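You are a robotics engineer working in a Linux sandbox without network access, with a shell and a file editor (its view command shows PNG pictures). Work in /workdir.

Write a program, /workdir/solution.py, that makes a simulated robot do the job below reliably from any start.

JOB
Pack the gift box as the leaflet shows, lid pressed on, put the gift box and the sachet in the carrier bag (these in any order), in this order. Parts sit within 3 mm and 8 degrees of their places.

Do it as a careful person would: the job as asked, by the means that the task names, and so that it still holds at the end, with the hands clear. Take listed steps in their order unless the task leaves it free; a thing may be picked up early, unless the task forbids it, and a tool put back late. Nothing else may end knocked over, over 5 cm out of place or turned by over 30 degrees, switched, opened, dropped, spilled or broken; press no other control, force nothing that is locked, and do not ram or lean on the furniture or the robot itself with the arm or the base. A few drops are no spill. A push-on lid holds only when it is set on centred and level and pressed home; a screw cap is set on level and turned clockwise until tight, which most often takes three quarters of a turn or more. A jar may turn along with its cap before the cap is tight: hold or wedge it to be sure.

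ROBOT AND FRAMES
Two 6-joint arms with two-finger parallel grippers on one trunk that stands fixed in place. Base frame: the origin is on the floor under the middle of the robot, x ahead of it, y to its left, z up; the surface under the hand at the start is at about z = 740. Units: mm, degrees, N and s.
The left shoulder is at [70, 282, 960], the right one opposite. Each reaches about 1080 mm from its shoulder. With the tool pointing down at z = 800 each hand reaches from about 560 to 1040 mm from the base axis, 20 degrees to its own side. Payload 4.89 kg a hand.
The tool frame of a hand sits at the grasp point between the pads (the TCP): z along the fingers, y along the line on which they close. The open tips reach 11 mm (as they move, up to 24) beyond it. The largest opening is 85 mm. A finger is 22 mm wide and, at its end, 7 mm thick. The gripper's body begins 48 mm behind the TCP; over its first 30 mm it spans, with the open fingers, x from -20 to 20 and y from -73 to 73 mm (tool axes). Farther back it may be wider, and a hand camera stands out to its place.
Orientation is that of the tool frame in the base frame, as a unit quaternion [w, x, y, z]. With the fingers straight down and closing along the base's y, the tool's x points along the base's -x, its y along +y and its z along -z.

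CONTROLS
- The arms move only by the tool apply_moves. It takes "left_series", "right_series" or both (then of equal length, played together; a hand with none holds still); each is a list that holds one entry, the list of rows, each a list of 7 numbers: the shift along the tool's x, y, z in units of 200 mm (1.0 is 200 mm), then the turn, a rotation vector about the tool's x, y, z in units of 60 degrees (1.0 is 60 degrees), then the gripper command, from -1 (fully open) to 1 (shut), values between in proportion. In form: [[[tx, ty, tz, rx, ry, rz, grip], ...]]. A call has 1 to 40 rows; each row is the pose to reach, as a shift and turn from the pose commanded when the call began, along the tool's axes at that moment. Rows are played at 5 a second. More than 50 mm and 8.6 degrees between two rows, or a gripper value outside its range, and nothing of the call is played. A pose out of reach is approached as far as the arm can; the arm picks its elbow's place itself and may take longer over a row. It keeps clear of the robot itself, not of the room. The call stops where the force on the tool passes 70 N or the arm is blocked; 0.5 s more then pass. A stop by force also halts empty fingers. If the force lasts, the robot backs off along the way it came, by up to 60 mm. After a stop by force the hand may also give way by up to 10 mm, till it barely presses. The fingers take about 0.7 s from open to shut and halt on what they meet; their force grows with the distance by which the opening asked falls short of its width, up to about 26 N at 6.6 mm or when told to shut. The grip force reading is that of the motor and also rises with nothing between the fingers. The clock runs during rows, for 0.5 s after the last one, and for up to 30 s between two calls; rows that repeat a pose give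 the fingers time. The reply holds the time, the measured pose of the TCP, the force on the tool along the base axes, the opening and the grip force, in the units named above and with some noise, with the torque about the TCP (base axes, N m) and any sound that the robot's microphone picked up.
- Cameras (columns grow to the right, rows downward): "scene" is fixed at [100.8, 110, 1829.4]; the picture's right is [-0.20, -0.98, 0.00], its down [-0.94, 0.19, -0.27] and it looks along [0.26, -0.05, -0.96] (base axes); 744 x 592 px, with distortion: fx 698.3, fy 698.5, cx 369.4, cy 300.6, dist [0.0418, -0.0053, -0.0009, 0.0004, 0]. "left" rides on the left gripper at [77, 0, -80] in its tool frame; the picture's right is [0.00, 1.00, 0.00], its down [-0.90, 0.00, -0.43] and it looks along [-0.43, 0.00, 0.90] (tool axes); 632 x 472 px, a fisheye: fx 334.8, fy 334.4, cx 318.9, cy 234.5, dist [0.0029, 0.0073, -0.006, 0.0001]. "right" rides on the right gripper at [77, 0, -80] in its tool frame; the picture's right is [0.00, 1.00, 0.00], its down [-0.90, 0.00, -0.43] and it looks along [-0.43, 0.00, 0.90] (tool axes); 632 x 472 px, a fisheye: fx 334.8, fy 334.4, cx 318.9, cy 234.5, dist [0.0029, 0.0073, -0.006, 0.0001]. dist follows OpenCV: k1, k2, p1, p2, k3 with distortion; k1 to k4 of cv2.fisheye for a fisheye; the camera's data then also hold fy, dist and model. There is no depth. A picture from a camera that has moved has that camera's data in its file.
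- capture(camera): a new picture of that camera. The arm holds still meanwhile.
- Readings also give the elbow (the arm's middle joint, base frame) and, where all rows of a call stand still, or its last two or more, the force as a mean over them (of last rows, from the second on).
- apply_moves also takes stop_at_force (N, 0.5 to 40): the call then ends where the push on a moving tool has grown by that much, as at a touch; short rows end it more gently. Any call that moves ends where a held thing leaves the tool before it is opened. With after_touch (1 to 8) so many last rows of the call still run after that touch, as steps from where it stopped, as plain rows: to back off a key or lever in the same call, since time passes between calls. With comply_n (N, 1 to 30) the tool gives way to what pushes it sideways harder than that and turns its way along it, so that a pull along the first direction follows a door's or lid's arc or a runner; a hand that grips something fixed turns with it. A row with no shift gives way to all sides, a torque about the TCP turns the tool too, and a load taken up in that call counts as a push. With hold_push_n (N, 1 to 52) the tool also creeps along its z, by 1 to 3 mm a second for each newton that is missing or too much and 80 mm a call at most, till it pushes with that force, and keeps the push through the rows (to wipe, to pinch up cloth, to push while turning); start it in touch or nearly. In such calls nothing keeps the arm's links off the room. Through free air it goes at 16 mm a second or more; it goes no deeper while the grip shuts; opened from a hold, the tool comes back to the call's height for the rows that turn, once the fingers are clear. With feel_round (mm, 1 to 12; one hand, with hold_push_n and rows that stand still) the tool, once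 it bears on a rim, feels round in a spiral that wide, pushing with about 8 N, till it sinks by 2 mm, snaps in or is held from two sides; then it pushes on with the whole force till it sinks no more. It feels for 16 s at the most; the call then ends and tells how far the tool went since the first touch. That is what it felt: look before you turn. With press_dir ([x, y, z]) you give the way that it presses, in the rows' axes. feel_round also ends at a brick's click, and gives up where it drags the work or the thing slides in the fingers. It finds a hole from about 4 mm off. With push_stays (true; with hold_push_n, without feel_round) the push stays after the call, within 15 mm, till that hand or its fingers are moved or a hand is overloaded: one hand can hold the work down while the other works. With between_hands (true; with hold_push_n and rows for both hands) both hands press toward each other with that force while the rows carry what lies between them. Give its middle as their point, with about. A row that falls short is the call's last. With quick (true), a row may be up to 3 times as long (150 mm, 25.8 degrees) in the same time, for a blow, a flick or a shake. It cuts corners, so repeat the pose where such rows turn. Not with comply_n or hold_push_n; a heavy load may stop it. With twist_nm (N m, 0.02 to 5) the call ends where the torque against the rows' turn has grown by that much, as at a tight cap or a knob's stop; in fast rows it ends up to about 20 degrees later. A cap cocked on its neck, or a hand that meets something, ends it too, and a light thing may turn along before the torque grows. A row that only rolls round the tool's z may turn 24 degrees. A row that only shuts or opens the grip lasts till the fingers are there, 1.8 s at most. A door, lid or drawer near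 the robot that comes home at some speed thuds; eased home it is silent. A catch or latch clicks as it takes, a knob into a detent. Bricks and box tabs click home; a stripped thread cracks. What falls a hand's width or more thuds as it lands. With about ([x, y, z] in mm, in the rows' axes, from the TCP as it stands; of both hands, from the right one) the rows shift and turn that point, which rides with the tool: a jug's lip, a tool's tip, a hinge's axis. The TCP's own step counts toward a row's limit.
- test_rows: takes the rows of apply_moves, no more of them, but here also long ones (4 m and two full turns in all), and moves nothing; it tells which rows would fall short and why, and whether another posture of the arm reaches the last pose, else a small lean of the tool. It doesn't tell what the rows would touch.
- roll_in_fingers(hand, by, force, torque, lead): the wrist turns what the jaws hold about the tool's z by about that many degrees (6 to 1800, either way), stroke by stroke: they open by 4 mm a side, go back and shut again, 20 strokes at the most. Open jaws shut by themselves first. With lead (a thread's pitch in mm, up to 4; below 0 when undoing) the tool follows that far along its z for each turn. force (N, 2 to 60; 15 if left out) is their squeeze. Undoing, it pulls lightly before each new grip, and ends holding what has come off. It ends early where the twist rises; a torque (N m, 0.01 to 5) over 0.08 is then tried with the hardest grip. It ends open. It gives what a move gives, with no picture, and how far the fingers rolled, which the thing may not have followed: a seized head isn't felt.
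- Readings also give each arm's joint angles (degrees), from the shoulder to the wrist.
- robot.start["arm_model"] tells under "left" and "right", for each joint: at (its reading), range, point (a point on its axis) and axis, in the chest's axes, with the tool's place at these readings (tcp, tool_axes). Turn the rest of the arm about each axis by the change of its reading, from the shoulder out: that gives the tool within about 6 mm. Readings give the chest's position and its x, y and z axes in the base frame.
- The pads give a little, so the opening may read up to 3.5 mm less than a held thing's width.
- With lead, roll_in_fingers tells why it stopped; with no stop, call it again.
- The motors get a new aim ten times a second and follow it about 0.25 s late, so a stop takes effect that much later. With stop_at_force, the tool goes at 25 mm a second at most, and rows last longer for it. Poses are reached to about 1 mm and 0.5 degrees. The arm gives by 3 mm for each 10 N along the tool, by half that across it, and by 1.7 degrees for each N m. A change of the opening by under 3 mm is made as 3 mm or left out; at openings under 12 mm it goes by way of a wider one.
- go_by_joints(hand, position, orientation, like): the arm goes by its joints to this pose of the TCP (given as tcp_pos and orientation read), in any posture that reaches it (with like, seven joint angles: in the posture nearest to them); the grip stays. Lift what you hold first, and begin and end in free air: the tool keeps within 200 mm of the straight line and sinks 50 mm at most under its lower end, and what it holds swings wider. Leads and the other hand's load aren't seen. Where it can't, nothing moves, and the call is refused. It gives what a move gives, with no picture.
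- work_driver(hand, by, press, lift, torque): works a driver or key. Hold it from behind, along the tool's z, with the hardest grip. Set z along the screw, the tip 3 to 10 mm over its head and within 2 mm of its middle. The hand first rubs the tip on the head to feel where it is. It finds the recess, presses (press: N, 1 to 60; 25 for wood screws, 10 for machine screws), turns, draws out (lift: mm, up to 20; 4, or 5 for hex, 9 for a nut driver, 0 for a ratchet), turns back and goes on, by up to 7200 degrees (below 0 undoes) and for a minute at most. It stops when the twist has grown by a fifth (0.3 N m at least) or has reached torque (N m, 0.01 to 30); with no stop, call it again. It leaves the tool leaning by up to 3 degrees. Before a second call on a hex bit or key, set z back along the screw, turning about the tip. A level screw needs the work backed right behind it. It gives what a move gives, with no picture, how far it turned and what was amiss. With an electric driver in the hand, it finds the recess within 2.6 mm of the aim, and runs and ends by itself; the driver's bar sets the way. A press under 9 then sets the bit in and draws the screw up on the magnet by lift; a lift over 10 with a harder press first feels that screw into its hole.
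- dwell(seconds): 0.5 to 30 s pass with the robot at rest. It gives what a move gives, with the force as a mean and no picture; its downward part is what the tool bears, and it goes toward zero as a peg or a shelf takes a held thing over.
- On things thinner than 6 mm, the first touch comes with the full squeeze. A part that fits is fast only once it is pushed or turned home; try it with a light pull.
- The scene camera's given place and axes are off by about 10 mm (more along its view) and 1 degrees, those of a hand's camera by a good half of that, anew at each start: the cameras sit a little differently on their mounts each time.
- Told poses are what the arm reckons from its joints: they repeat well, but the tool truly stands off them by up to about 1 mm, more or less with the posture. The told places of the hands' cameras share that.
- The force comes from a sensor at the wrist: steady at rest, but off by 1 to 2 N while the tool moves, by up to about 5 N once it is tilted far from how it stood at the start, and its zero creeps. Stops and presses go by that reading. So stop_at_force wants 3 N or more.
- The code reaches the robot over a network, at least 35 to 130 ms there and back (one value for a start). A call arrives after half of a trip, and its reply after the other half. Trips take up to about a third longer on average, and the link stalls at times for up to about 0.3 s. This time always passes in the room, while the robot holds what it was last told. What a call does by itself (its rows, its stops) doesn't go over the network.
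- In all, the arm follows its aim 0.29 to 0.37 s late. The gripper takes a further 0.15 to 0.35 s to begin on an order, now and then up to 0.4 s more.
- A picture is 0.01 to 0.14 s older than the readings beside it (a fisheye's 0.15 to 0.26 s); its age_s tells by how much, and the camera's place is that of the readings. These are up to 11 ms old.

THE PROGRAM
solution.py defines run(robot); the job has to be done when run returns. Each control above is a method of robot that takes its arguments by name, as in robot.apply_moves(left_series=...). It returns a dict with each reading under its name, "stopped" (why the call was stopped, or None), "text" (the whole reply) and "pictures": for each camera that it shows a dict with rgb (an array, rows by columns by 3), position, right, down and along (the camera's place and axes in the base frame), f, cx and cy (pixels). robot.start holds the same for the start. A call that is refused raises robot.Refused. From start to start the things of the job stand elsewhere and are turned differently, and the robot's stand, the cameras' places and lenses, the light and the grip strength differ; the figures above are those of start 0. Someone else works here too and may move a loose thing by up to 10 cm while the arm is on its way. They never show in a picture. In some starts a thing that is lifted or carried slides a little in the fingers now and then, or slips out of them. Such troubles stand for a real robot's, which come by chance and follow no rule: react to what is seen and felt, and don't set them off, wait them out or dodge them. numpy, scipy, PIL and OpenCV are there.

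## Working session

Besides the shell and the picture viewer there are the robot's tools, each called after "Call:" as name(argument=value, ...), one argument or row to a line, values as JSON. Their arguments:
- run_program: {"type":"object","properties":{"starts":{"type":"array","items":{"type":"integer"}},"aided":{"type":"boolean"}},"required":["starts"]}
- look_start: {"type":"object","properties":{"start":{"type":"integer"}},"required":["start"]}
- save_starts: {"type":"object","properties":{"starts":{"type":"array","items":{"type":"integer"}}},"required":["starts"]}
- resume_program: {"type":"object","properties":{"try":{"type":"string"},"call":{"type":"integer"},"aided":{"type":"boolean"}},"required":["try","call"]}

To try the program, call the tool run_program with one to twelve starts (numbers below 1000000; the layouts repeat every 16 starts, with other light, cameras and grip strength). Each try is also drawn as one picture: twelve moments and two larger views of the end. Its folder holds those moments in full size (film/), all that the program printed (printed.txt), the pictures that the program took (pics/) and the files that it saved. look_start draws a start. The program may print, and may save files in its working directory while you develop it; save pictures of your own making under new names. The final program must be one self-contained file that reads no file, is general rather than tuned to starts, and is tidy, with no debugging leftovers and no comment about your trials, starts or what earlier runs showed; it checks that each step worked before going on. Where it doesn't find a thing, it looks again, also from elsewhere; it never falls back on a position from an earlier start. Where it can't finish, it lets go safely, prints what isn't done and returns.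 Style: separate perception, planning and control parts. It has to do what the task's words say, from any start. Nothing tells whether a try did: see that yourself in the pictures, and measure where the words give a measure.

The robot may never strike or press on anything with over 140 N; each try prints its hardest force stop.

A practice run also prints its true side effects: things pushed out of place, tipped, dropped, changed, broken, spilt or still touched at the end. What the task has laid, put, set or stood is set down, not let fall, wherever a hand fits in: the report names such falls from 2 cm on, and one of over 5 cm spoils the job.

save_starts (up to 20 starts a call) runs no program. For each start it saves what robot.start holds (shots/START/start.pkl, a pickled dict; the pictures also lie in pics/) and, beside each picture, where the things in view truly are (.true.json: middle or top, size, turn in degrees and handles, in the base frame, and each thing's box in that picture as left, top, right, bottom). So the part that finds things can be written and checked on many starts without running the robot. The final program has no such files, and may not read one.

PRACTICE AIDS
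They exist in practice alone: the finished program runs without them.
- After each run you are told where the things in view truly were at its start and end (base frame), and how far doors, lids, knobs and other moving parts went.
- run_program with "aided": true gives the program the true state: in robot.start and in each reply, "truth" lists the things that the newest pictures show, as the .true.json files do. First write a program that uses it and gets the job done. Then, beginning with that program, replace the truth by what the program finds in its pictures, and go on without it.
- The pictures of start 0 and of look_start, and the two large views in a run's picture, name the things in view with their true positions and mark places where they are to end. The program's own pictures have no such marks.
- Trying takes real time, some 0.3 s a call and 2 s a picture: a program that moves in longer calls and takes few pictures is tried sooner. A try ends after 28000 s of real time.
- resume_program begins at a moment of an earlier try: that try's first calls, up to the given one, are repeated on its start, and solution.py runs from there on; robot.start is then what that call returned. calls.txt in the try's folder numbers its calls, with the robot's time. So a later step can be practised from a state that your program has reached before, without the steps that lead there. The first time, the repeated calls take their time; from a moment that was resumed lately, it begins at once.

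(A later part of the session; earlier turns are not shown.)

View /tmp/m0.png

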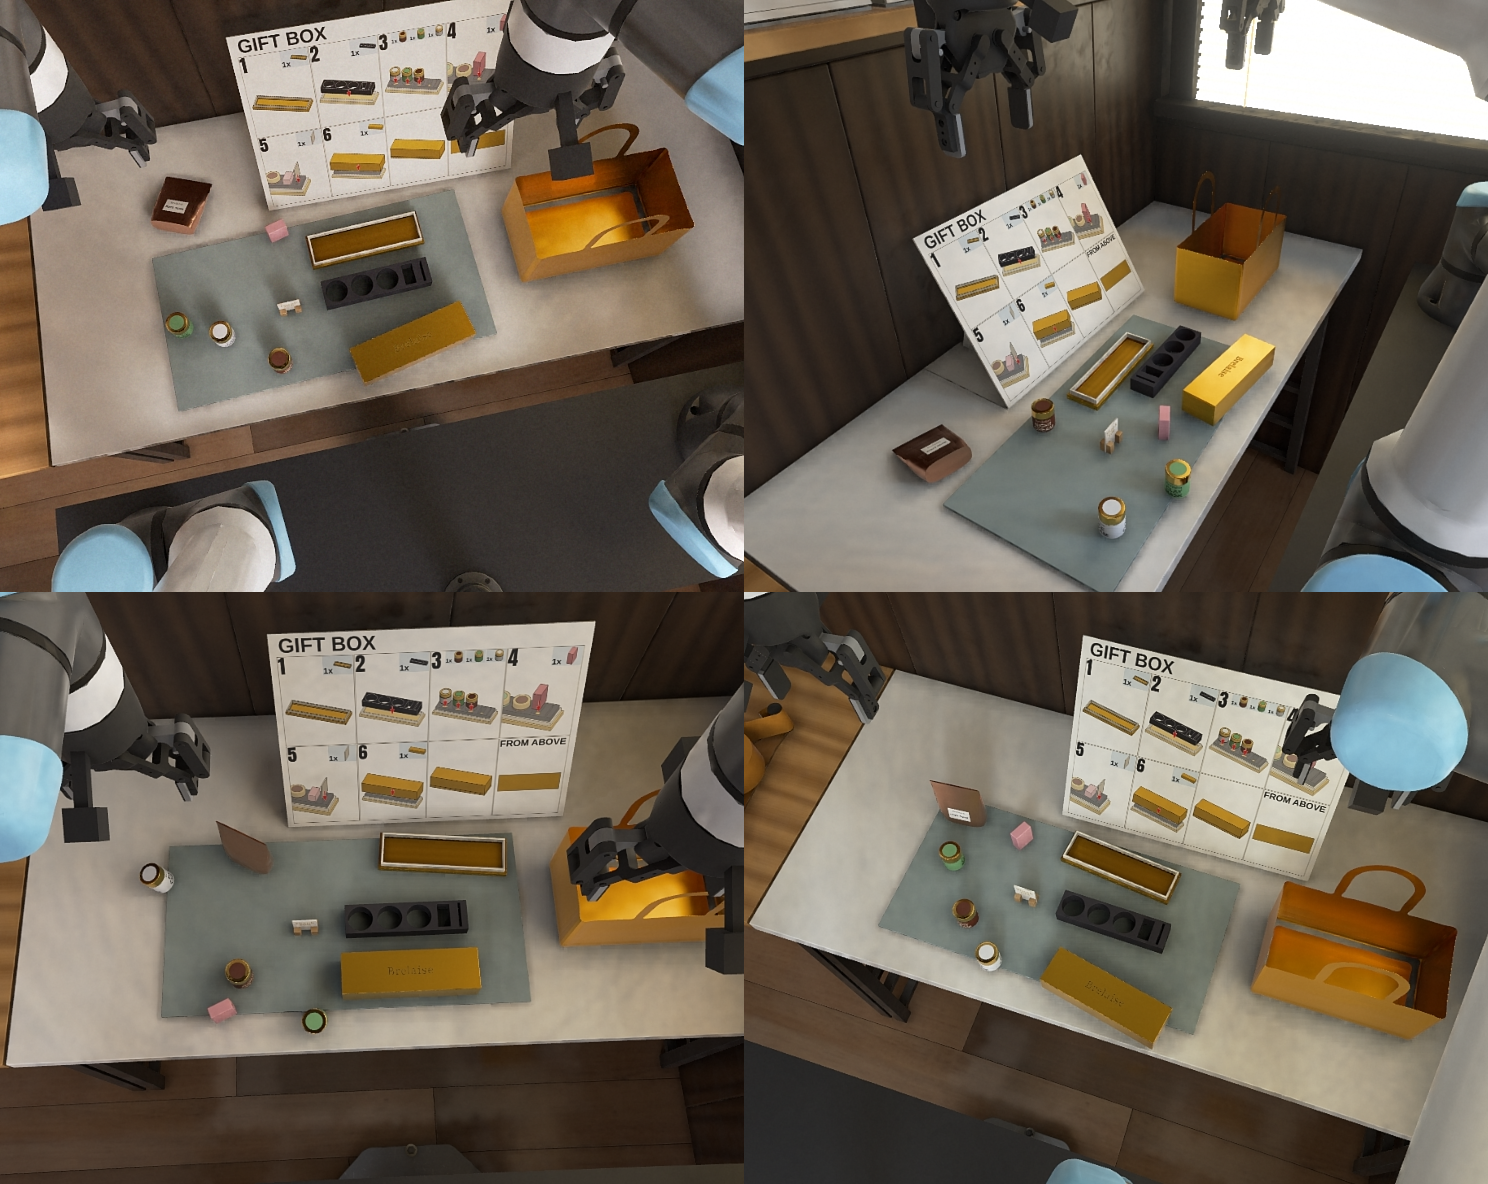

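View /tmp/m1.png

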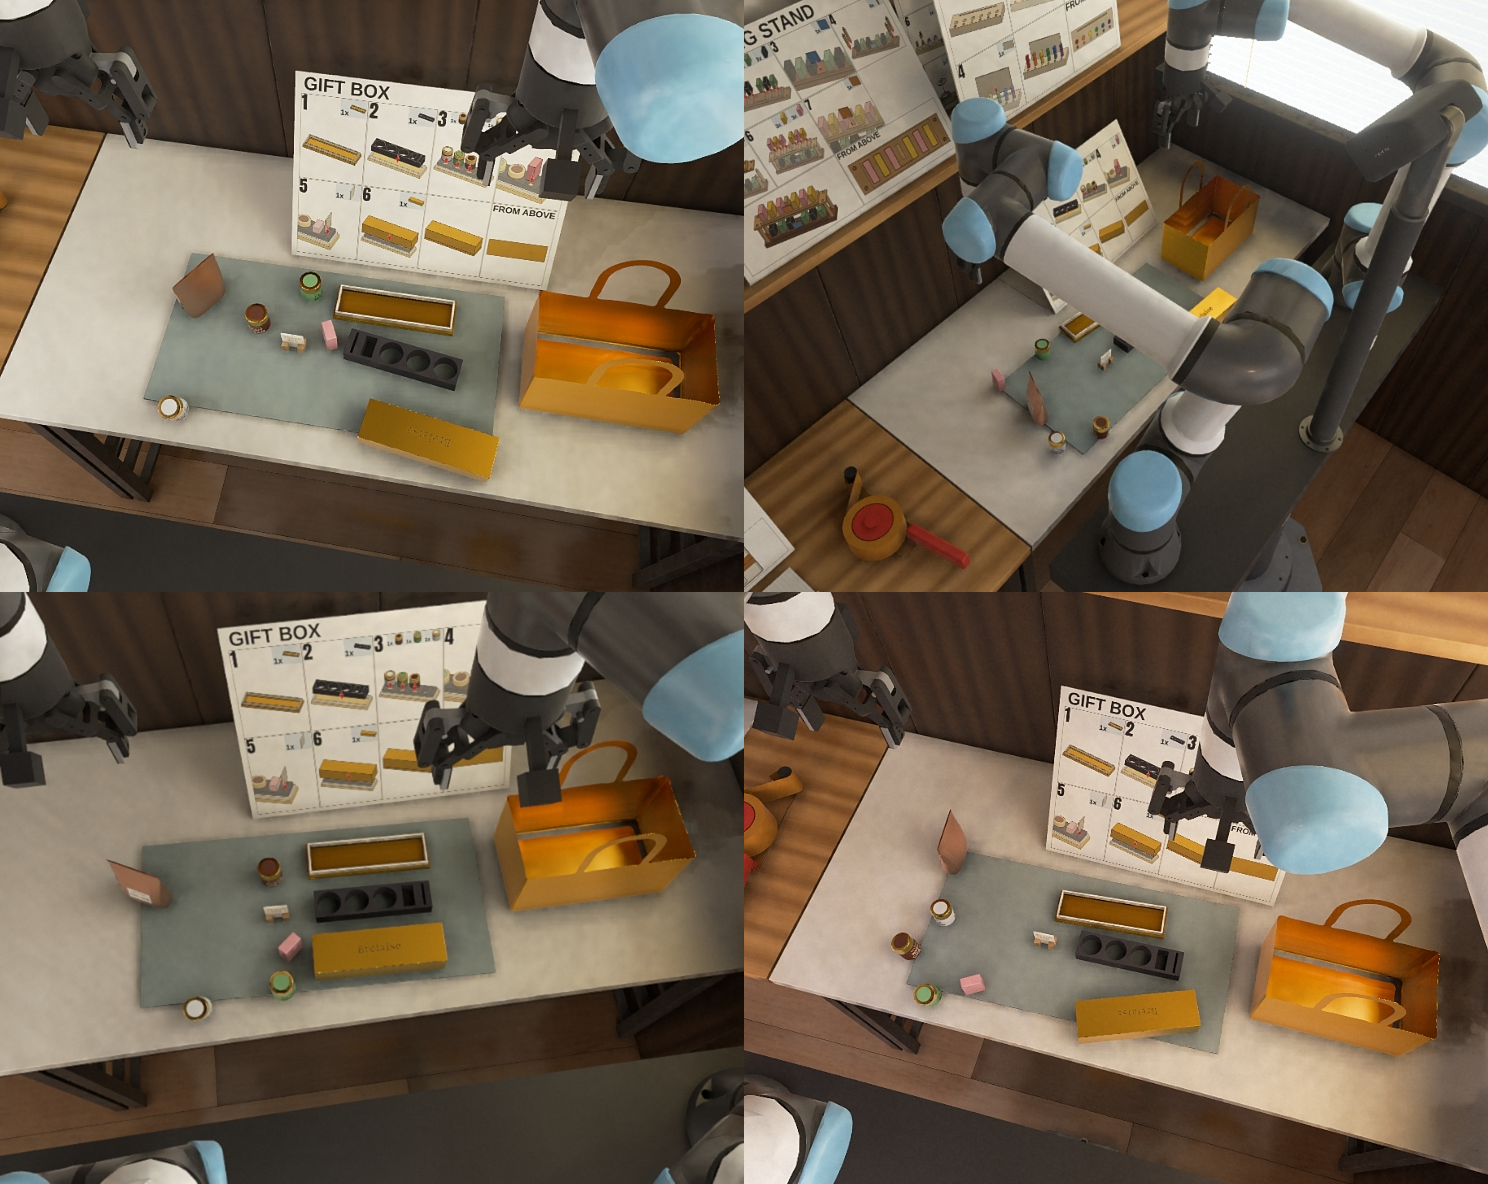

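View /tmp/m2.png

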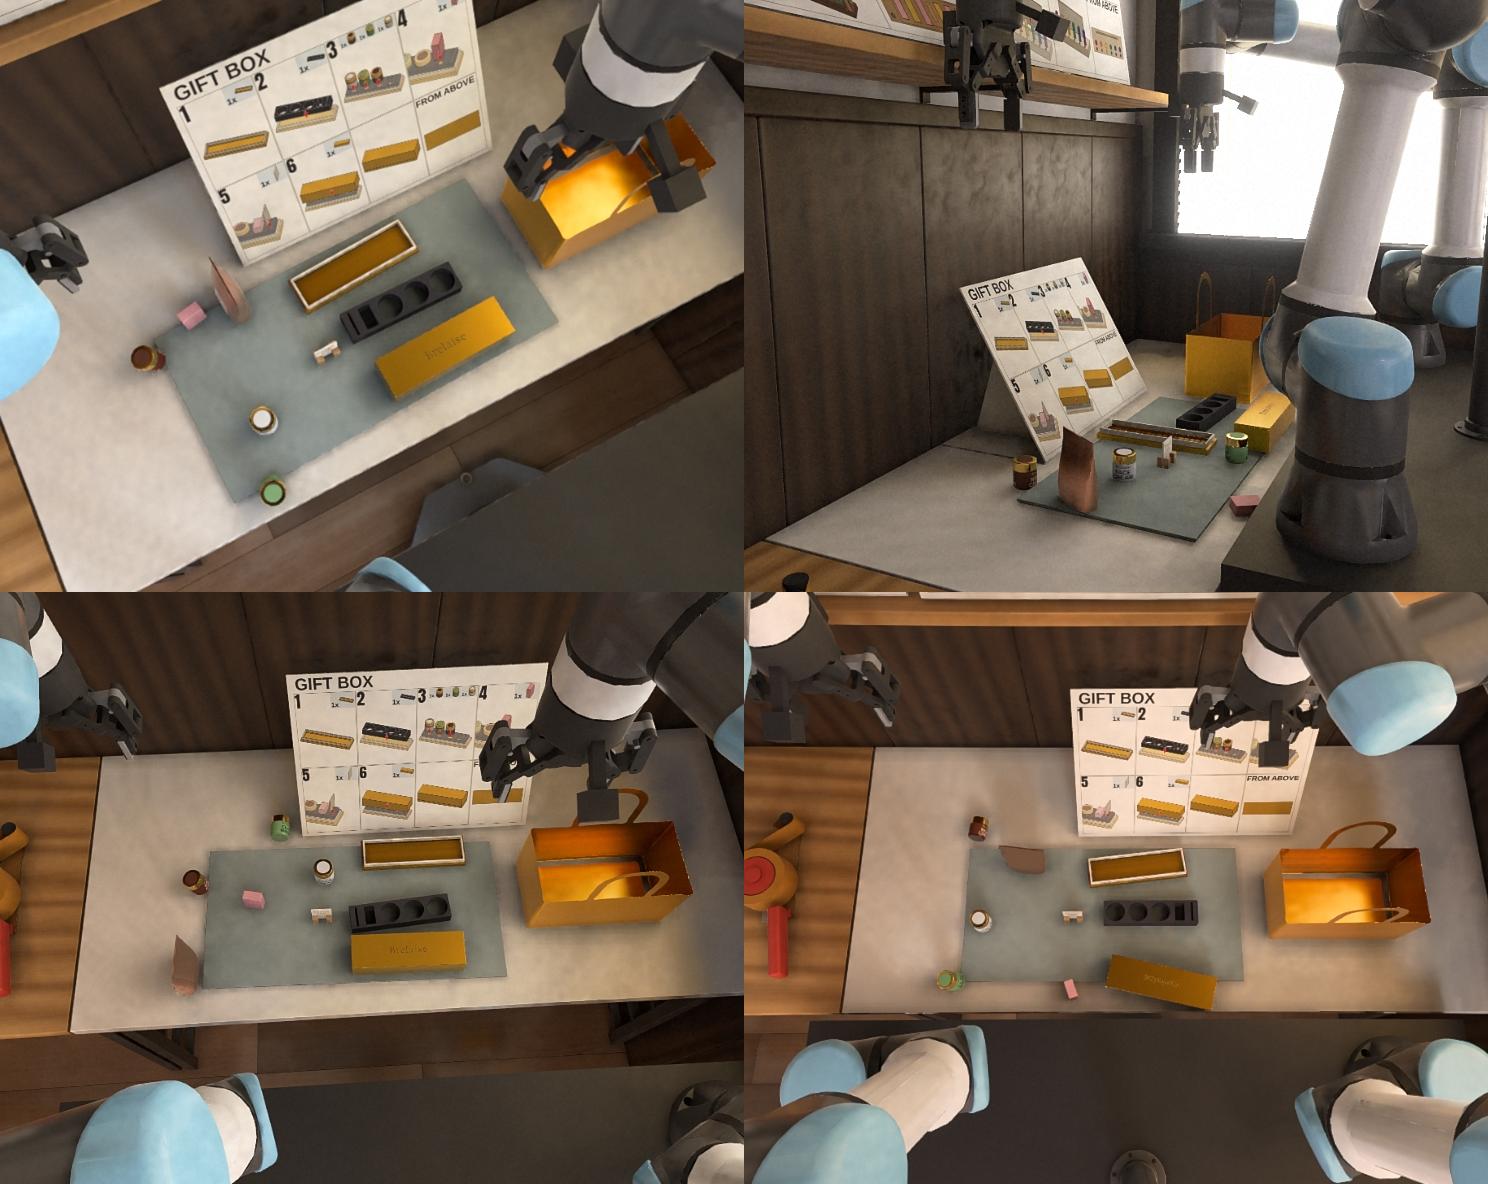

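View /tmp/m3.png

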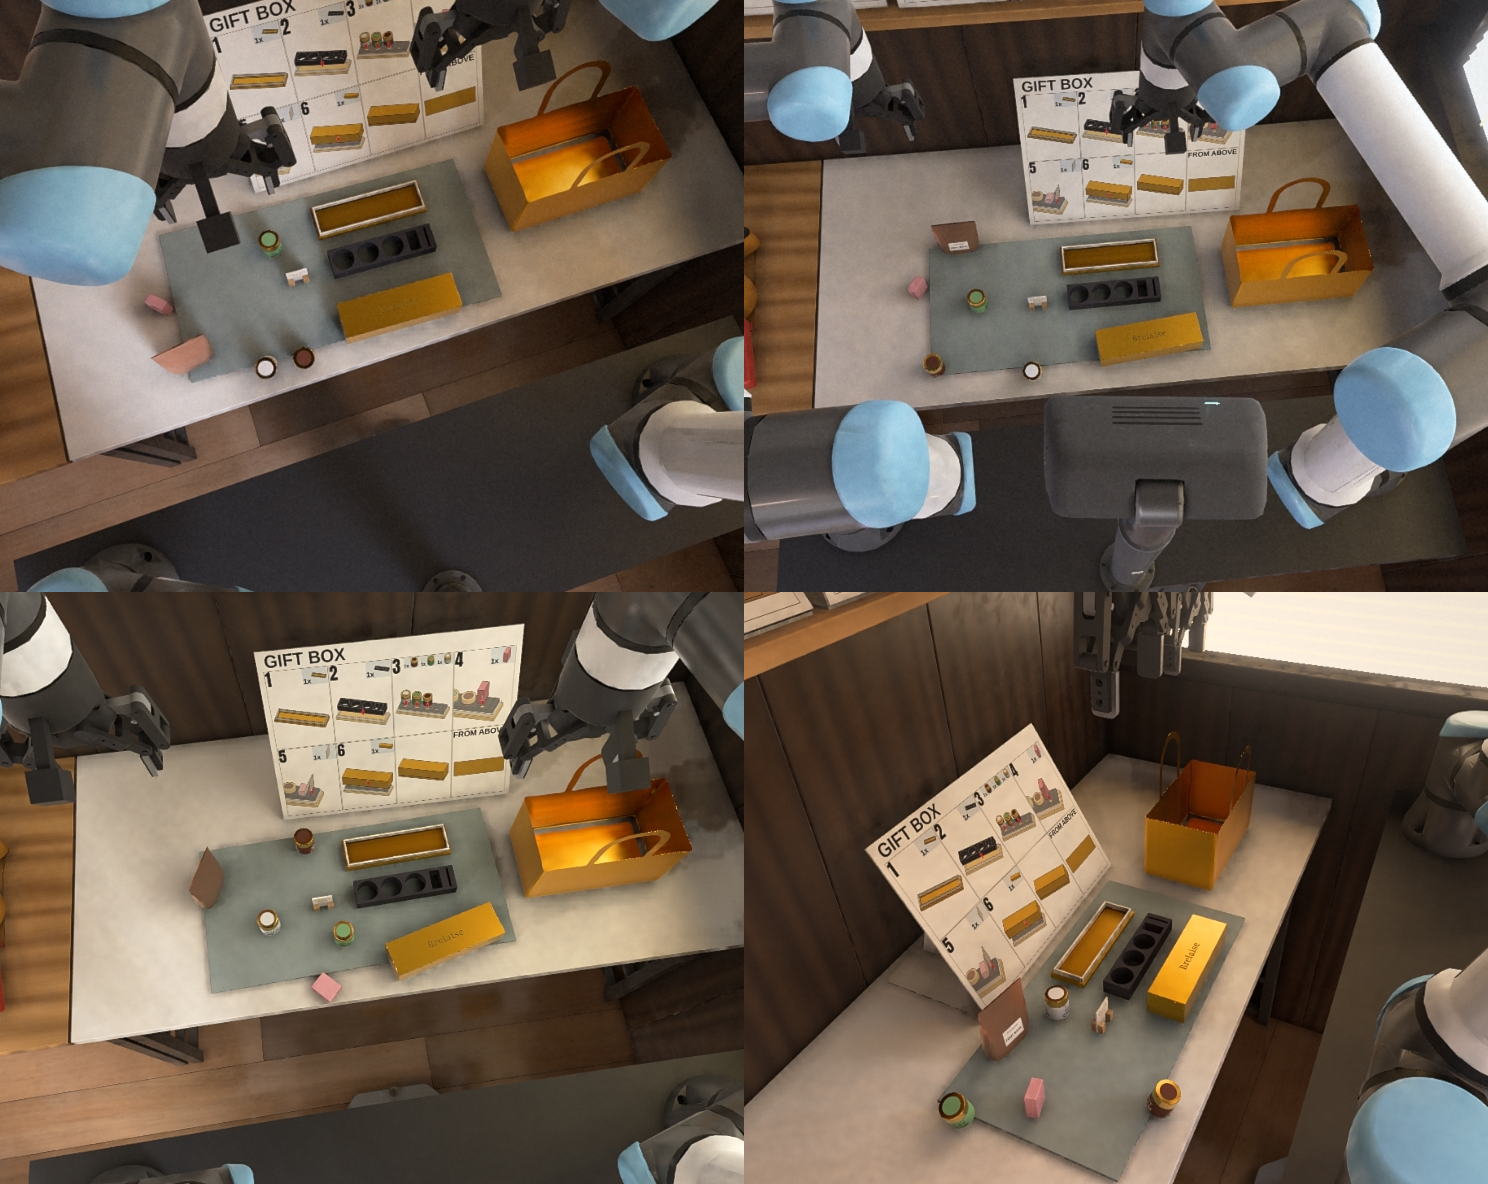

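```bash
mkdir -p /workdir/dev; cd /workdir; cat > dev/base.py <<'EOF'
import time, pickle
import numpy as np, cv2
from scipy.spatial.transform import Rotation as Rot

def qmat(q):
    return Rot.from_quat([q[1], q[2], q[3], q[0]]).as_matrix()
def mquat(R):
    q = Rot.from_matrix(R).as_quat(); return [float(q[3]), float(q[0]), float(q[1]), float(q[2])]
def rz(a): return Rot.from_euler('z', a, degrees=True).as_matrix()
def ry(a): return Rot.from_euler('y', a, degrees=True).as_matrix()
def rx(a): return Rot.from_euler('x', a, degrees=True).as_matrix()
DOWN = np.diag([-1., 1., -1.])
def down(yaw=0, pitch=0): return rz(yaw) @ DOWN @ ry(pitch)

class Ctl:
    def __init__(s, robot):
        s.r = robot; s.last = robot.start; s.grip = {'left': -1., 'right': -1.}; s.n = 0
    def pose(s, h):
        return np.array(s.last[h + '_tcp_pos'], float), qmat(s.last[h + '_orientation'])
    def rows(s, h, p, R, step=45, astep=8, hold=0):
        p0, R0 = s.pose(h)
        d = R0.T @ (np.array(p, float) - p0); rv = Rot.from_matrix(R0.T @ R).as_rotvec(degrees=True)
        n = int(max(1, np.ceil(np.linalg.norm(d) / step), np.ceil(np.linalg.norm(rv) / astep)))
        rows = [[*map(float, d * k / n / 200), *map(float, rv * k / n / 60), s.grip[h]] for k in range(1, n + 1)]
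        return rows + [rows[-1]] * hold
    def move(s, h, p, R, step=45, astep=8, hold=0, **kw):
        rows = s.rows(h, p, R, step, astep, hold)
        t = time.time()
        s.last = s.r.apply_moves(**{h + '_series': [rows]}, **kw)
        print('move', h, np.round(p, 1), '->', s.last[h + '_tcp_pos'], s.last['stopped'], 'F', s.last[h + '_ft_force'], 'real %.1f' % (time.time() - t), 'clock', s.last['clock'])
        return s.last
    def opening(s, h, w, hold=0):
        s.grip[h] = float(np.clip(1 - 2 * w / 85., -1, 1))
        s.last = s.r.apply_moves(**{h + '_series': [[[0, 0, 0, 0, 0, 0, s.grip[h]]] * (1 + hold)]})
        print('grip', h, w, '->', s.last[h + '_opening'], s.last[h + '_gripper_force'])
    def snap(s, cam, name):
        t = time.time()
        r = s.r.capture(camera=cam)
        p = r['pictures'][cam]
        print('snap', name, 'real %.1f' % (time.time() - t))
        cv2.imwrite(name + '.png', np.asarray(p['rgb'])[..., ::-1])
        pickle.dump({'pic': dict(p), 'truth': r.get('truth'), 'state': {k: v for k, v in r.items() if k not in ('pictures', 'truth')}}, open(name + '.pkl', 'wb'))
        return r
def truth(r):
    return {t['name']: t for t in r['truth']}
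EOF
cat dev/base.py > solution.py; cat >> solution.py <<'EOF'

def run(robot):
    c = Ctl(robot)
    print(robot.start.keys()); print(type(robot.start['truth']), str(robot.start['truth'])[:600])
    print([a for a in dir(robot) if not a.startswith('_')])
    c.move('right', [450, -250, 1200], down(0))
    print(c.last['text']); print(c.last.keys(), type(c.last['pictures']), list(c.last['pictures']))
    print(robot.test_rows(right_series=[c.rows('right', [200, -300, 800], down(0), 4000, 720)]))
    print(robot.test_rows(left_series=[c.rows('left', [201, 301, 760], down(0), 4000, 720)])['text'])
    print(robot.test_rows(left_series=[c.rows('left', [330, 300, 760], down(0), 4000, 720)])['text'])
    print(robot.test_rows(left_series=[c.rows('left', [400, 0, 760], down(170), 4000, 720)])['text'])
    c.move('left', [520, 60, 1000], down(0, -25))
    c.snap('left', 'leaf1')
    c.move('left', [620, 50, 970], down(0, -20))
    c.snap('left', 'leaf2')
    c.move('left', [600, -60, 970], down(0, -20))
    c.snap('left', 'leaf3')
    c.move('left', [450, 30, 900], down(0))
    c.snap('left', 'box1')
    c.move('left', [410, 30, 830], down(0))
    c.snap('left', 'box2')
    c.move('left', [400, 176, 830], down(0))
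    c.snap('left', 'tag1')
    c.move('left', [380, 300, 850], down(0))
    c.snap('left', 'pots')
    c.move('left', [560, 300, 900], down(0))
    c.snap('left', 'sachet')
    c.move('right', [450, -320, 1080], down(0))
    c.snap('right', 'bag')
    print(c.last['text'])
EOF
```

```text
(no output)
```

Call:
run_program(
  starts=[2],
  aided=true,
)

```text
start 2: the program ran to its end; ended at 18 s after 23 calls; force stops 0; side effects: none; picture: runs/002_start2/film.png
truly, at the start (base frame, mm): gift box middle [613.0, -43.0, 755.0], turned -96.0 degrees; black box insert middle [511.0, 18.0, 758.0], turned -90.0 degrees; mini face cream pot middle [588.0, 379.0, 764.0], turned -148.0 degrees; mini clay mask pot middle [368.0, 152.0, 763.0], turned 99.0 degrees; mini night cream pot middle [438.0, 256.0, 766.0], turned 146.0 degrees; pink guest soap middle [387.0, 279.0, 766.0], turned -155.0 degrees; small thank-you tag middle [506.0, 163.0, 766.0], turned -90.0 degrees; gold box lid middle [428.0, 18.0, 767.0], turned -90.0 degrees; carrier bag middle [531.0, -322.0, 802.0]; sachet middle [620.0, 245.0, 794.0], turned 61.0 degrees; lip balm leaflet middle [739.0, 75.0, 1480.0], turned -90.0 degrees
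truly, at the end (base frame, mm): gift box middle [613.0, -43.0, 755.0], turned -96.0 degrees; black box insert middle [511.0, 18.0, 758.0], turned -90.0 degrees; mini face cream pot middle [588.0, 379.0, 764.0], turned -148.0 degrees; mini clay mask pot middle [368.0, 152.0, 763.0], turned 99.0 degrees; mini night cream pot middle [438.0, 256.0, 766.0], turned 146.0 degrees; pink guest soap middle [387.0, 279.0, 766.0], turned -155.0 degrees; small thank-you tag middle [506.0, 163.0, 766.0], turned -90.0 degrees; gold box lid middle [428.0, 18.0, 767.0], turned -90.0 degrees; carrier bag middle [531.0, -322.0, 802.0]; sachet middle [620.0, 245.0, 794.0], turned 61.0 degrees; gift kit board middle [516.0, 108.0, 751.0], turned -90.0 degrees; gift box leaflet middle [767.0, -22.0, 873.0], turned -90.0 degrees
centre': [620.0, 245.0, 794.0], 'size': [82.0, 34.0, 95.0], 'yaw': 61.0, 'tilt': 0, 'foot_top_z': [746.0, 841.0]}, {'name': 'lip balm leaflet', 'centre': [739.0, 75.0, 1480.0], 'size': [420.0, 90.0, 301.0], 'yaw': -90.0, 'tilt': 0, 'foot_top_z': [1330.0, 1631.0]}], 'pictures': {}}
left hand would fall short: row 1 (row 1: the arm would meet the robot's body; short by 101.0 mm and 0.0 degrees; no clear posture reaches the last pose from here; it does with the tool turned by [0.0, 15.0, 0.0] degrees about the base axes)
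every row is in reach
left hand would fall short: row 1 (row 1: joint 6 at its end (1 is at the shoulder); short by 84.0 mm and 26.0 degrees; another posture of the arm reaches the last pose)
move left [ 520   60 1000] -> [519.7, 60.3, 1000.8] None F [1.1, -0.1, 0.8] real 1.1 clock 4.4
snap leaf1 real 1.1
move left [620  50 970] -> [620.6, 49.8, 969.3] None F [0.9, -0.7, 1.5] real 0.7 clock 5.9
snap leaf2 real 1.1
move left [600 -60 970] -> [599.3, -59.5, 970.5] None F [0.2, 0.4, 1.0] real 0.6 clock 7.5
snap leaf3 real 0.9
move left [450  30 900] -> [449.9, 29.4, 900.1] None F [0.9, -0.4, -0.3] real 0.9 clock 9.4
snap box1 real 0.9
move left [410  30 830] -> [410.3, 30.1, 830.5] None F [1.3, -1.1, -0.1] real 0.6 clock 10.7
snap box2 real 0.9
move left [400 176 830] -> [398.7, 175.9, 828.5] None F [0.7, -0.3, 0.6] real 0.7 clock 12.4
snap tag1 real 1.2
move left [380 300 850] -> [381.6, 299.7, 851.0] None F [0.8, -0.6, -0.1] real 0.7 clock 14.1
snap pots real 1.0
move left [560 300 900] -> [559.2, 300.9, 899.5] None F [-0.7, -0.2, 0.1] real 0.9 clock 16.0
snap sachet real 0.9
move right [ 450 -320 1080] -> [450.2, -319.3, 1080.1] None F [0.0, 0.3, 0.2] real 0.7 clock 17.7
snap bag real 1.3
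clock: 17.7
left_tcp_pos: [560.0, 300.5, 899.7]
left_orientation: [-0.001, -0.001, 1.0, 0.002]
left_ft_force: [-0.3, 0.1, -0.5]
left_ft_torque: [-0.02, -0.04, 0.01]
left_opening: 85.2
left_gripper_force: 0.1
left_joint angles: [-1.6, 11.3, 0.0, 115.5, 126.7, 90.2, -1.5]
left_elbow: [143.1, 415.1, 1376.9]
right_tcp_pos: [450.2, -319.3, 1080.1]
right_orientation: [-0.001, 0.0, 1.0, 0.001]
right_ft_force: [0.0, 0.3, 0.2]
right_ft_torque: [-0.05, 0.0, 0.02]
right_opening: 85.2
right_gripper_force: 0.0
right_joint angles: [-4.9, -14.8, 0.0, 111.9, 97.0, 89.9, -4.9]
right_elbow: [-48.0, -404.0, 1370.9]
right joints allow a turn about the tool's z of: [180.0, -170.0]
chest position: [0.0, -0.1, 960.0]
chest axes: [[1.0, 0.0, 0.0], [0.0, 1.0, 0.0], [0.0, 0.0, 1.0]]
```

```bash
cd /workdir; ls runs/002_start2 runs/002_start2/pics; cut -c1-420 runs/002_start2/printed.txt | head -32; cat runs/002_start2/calls.txt | head -5; python3 -c "
import cv2,numpy as np
d='runs/002_start2/'
ims=[cv2.imread(d+n+'.png') for n in ['leaf1','leaf2','leaf3','box1']]
cv2.imwrite('/tmp/a.png',np.vstack([np.hstack([i[::-1,::-1] for i in ims[:2]]),np.hstack([i[::-1,::-1] for i in ims[2:]])]))
ims=[cv2.imread(d+n+'.png') for n in ['box2','tag1','pots','sachet']]
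cv2.imwrite('/tmp/b.png',np.vstack([np.hstack(ims[:2]),np.hstack(ims[2:])]))
"
```

```text
runs/002_start2:
bag.pkl
bag.png
box1.pkl
box1.png
box2.pkl
box2.png
calls.txt
film
film.png
leaf1.pkl
leaf1.png
leaf2.pkl
leaf2.png
leaf3.pkl
leaf3.png
pics
pots.pkl
pots.png
printed.txt
sachet.pkl
sachet.png
solution.py
tag1.pkl
tag1.png

runs/002_start2/pics:
000_left.json
000_left.png
000_right.json
000_right.png
000_scene.json
000_scene.png
007_left.json
007_left.png
010_left.json
010_left.png
012_left.json
012_left.png
014_left.json
014_left.png
016_left.json
016_left.png
019_left.json
019_left.png
021_left.json
021_left.png
023_left.json
023_left.png
026_right.json
026_right.png
dict_keys(['stopped', 'text', 'clock', 'left_tcp_pos', 'left_orientation', 'left_ft_force', 'left_ft_torque', 'left_opening', 'left_gripper_force', 'left_joint angles', 'left_elbow', 'right_tcp_pos', 'right_orientation', 'right_ft_force', 'right_ft_torque', 'right_opening', 'right_gripper_force', 'right_joint angles', 'right_elbow', 'chest position', 'chest axes', 'truth', 'pictures', 'arm_model'])
<class 'list'> [{'name': 'gift box', 'centre': [613.0, -43.0, 755.0], 'size': [190.0, 58.0, 18.0], 'yaw': -96.0, 'tilt': 0, 'foot_top_z': [746.0, 764.0]}, {'name': 'black box insert', 'centre': [511.0, 18.0, 758.0], 'size': [176.0, 44.0, 24.0], 'yaw': -90.0, 'tilt': 0, 'foot_top_z': [746.0, 770.0]}, {'name': 'mini face cream pot', 'centre': [588.0, 379.0, 764.0], 'size': [34.0, 34.0, 40.0], 'yaw': -148.0, 'tilt': 18,
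['Refused', 'start']
move right [ 450 -250 1200] -> [450.0, -250.2, 1200.4] None F [-0.3, -0.1, 0.3] real 0.8 clock 1.6
clock: 1.6
left_tcp_pos: [488.4, 275.4, 1232.9]
left_orientation: [0.0, 0.0, 1.0, 0.0]
left_ft_force: [0.1, 0.5, -0.1]
left_ft_torque: [-0.07, 0.01, 0.0]
left_opening: 85.2
left_gripper_force: 0.1
left_joint angles: [1.4, -6.6, 0.0, 82.9, 76.3, 90.0, 1.4]
left_elbow: [11.1, 414.1, 1381.9]
right_tcp_pos: [450.0, -250.2, 1200.4]
right_orientation: [-0.002, 0.0, 1.0, 0.001]
right_ft_force: [-0.3, -0.1, 0.3]
right_ft_torque: [-0.01, -0.04, 0.0]
right_opening: 85.2
right_gripper_force: 0.1
right_joint angles: [5.1, -11.1, 0.0, 91.5, 80.2, 89.9, 5.1]
right_elbow: [-22.0, -420.0, 1377.0]
right joints allow a turn about the tool's z of: [170.0, -180.0]
chest position: [0.1, -0.1, 960.0]
chest axes: [[1.0, 0.0, -0.0001], [0.0, 1.0, 0.0], [0.0001, 0.0, 1.0]]
dict_keys(['stopped', 'text', 'clock', 'left_tcp_pos', 'left_orientation', 'left_ft_force', 'left_ft_torque', 'left_opening', 'left_gripper_force', 'left_joint angles', 'left_elbow', 'right_tcp_pos', 'right_orientation', 'right_ft_force', 'right_ft_torque', 'right_opening', 'right_gripper_force', 'right_joint angles', 'right_elbow', "right joints allow a turn about the tool's z of", 'chest position', 'chest axes', 't
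{'stopped': None, 'text': "right hand would fall short: row 1 (row 1: the arm would meet the robot's body; short by 86.0 mm and 0.0 degrees; no clear posture reaches the last pose from here; it does with the tool turned by [-11.0, -11.0, 0.0] degrees about the base axes)", 'right hand would fall short': "row 1 (row 1: the arm would meet the robot's body; short by 86.0 mm and 0.0 degrees; no clear posture reaches the 
left hand would fall short: row 1 (row 1: the arm would meet the robot's body; short by 101.0 mm and 0.0 degrees; no clear posture reaches the last pose from here; it does with the tool turned by [0.0, 15.0, 0.0] degrees about the base axes)
every row is in reach
left hand would fall short: row 1 (row 1: joint 6 at its end (1 is at the shoulder); short by 84.0 mm and 26.0 degrees; another posture of the arm reaches the last pose)
move left [ 520   60 1000] -> [519.7, 60.3, 1000.8] None F [1.1, -0.1, 0.8] real 1.1 clock 4.4
snap leaf1 real 1.1
move left [620  50 970] -> [620.6, 49.8, 969.3] None F [0.9, -0.7, 1.5] real 0.7 clock 5.9
1 1.6 s apply_moves
2 1.7 s test_rows
3 1.8 s test_rows
4 1.9 s test_rows
5 2.0 s test_rows
```

View /tmp/a.png

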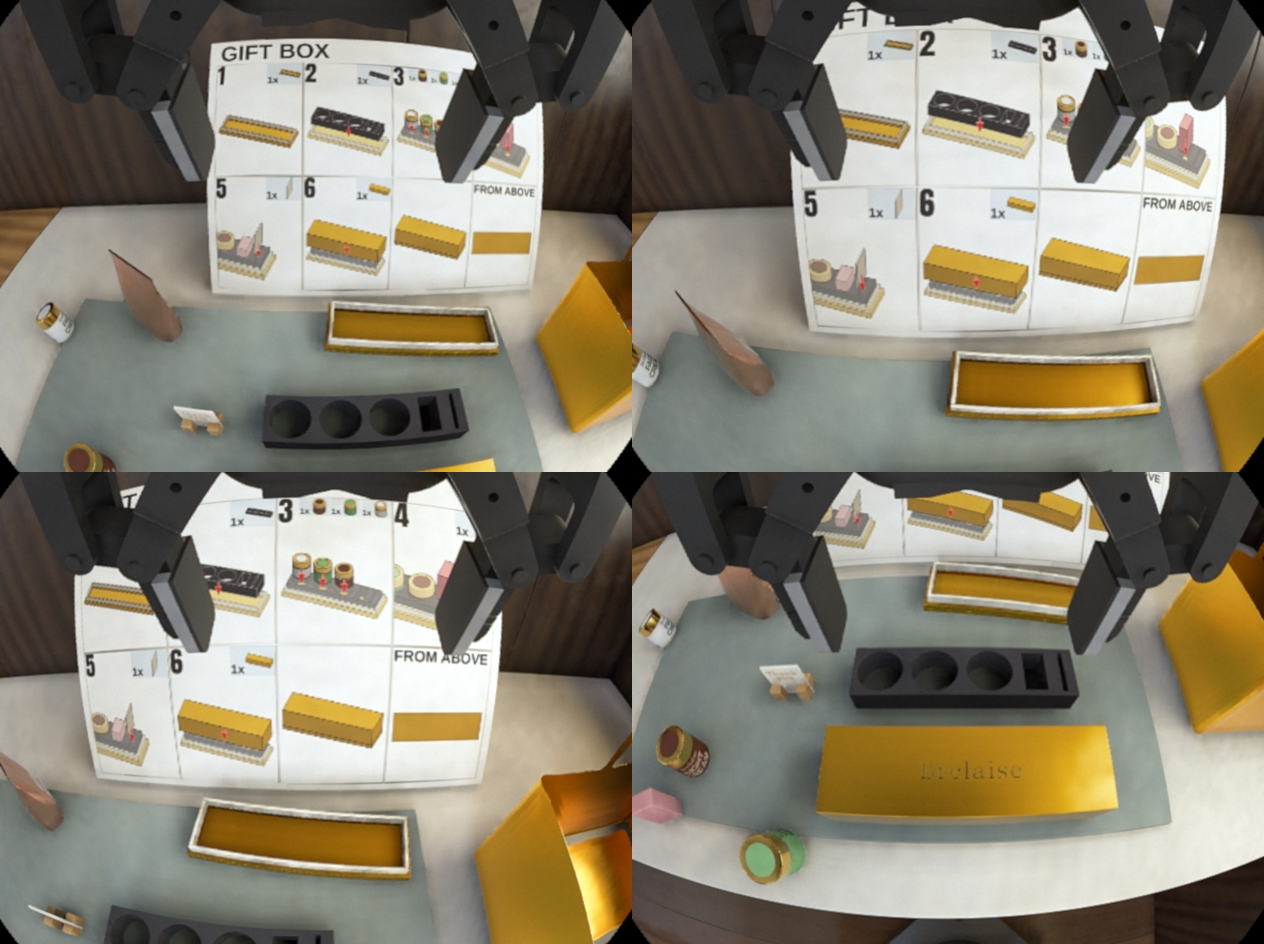

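View /tmp/b.png

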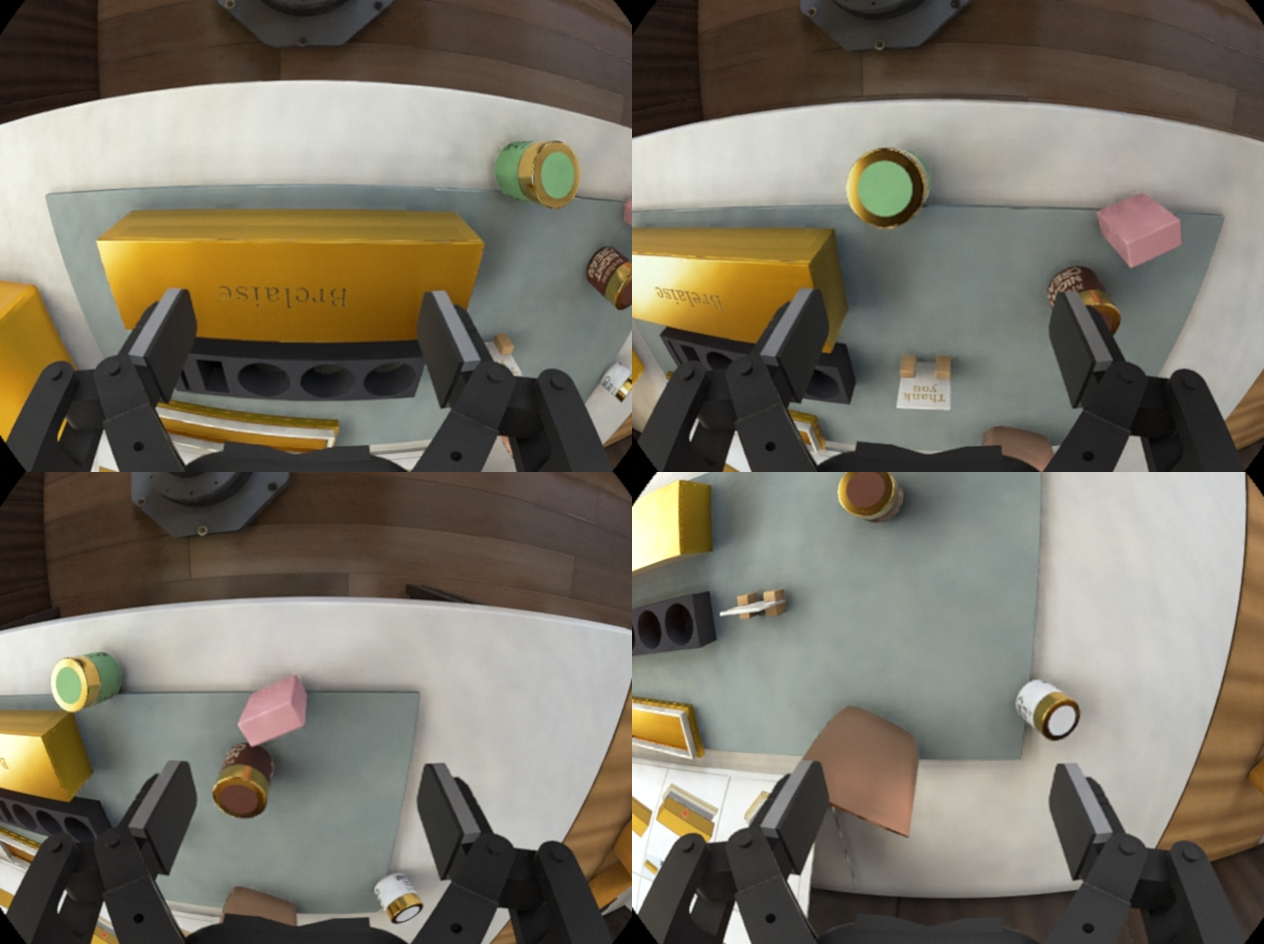

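```bash
cd /workdir; python3 -c "
import cv2,numpy as np
d='runs/002_start2/'
a=cv2.imread(d+'leaf3.png')[::-1,::-1][20:170,270:500]
b=cv2.imread(d+'leaf2.png')[::-1,::-1][185:335,165:395]
top=np.hstack([cv2.resize(i,None,fx=2.75,fy=2.75,interpolation=cv2.INTER_CUBIC) for i in (a,b)])
bag=cv2.imread(d+'bag.png')
ims=[]
for s in range(16):
    im=cv2.imread(f'shots/{s}/pics/000_right.png')[::-1,::-1]
    ims.append(im)
cv2.imwrite('/tmp/a.png',np.vstack([top[:,:1264],np.hstack([bag,cv2.imread(d+'leaf2.png')[::-1,::-1]*0+cv2.resize(cv2.imread(d+'leaf2.png')[::-1,::-1][60:210,430:630],(632,472),interpolation=cv2.INTER_CUBIC)])]))
pts={0:(410,80),1:(300,225),2:(465,115),3:(490,150),4:(465,165),5:(350,175),6:(410,92),7:(430,190),8:(370,85),9:(325,318),10:(440,143),11:(480,155),12:(380,45),13:(400,125),14:(420,110),15:(272,228)}
t=[]
for s,(x,y) in pts.items():
    im=cv2.imread(f'shots/{s}/pics/000_scene.png')
    c=cv2.resize(cv2.getRectSubPix(im,(80,60),(x,y)),(316,237),interpolation=cv2.INTER_CUBIC); cv2.putText(c,str(s),(5,25),0,0.8,(0,0,255),2); t.append(c)
cv2.imwrite('/tmp/b.png',np.vstack([np.hstack(t[4*k:4*k+4]) for k in range(4)]))
"
```

```text
(no output)
```

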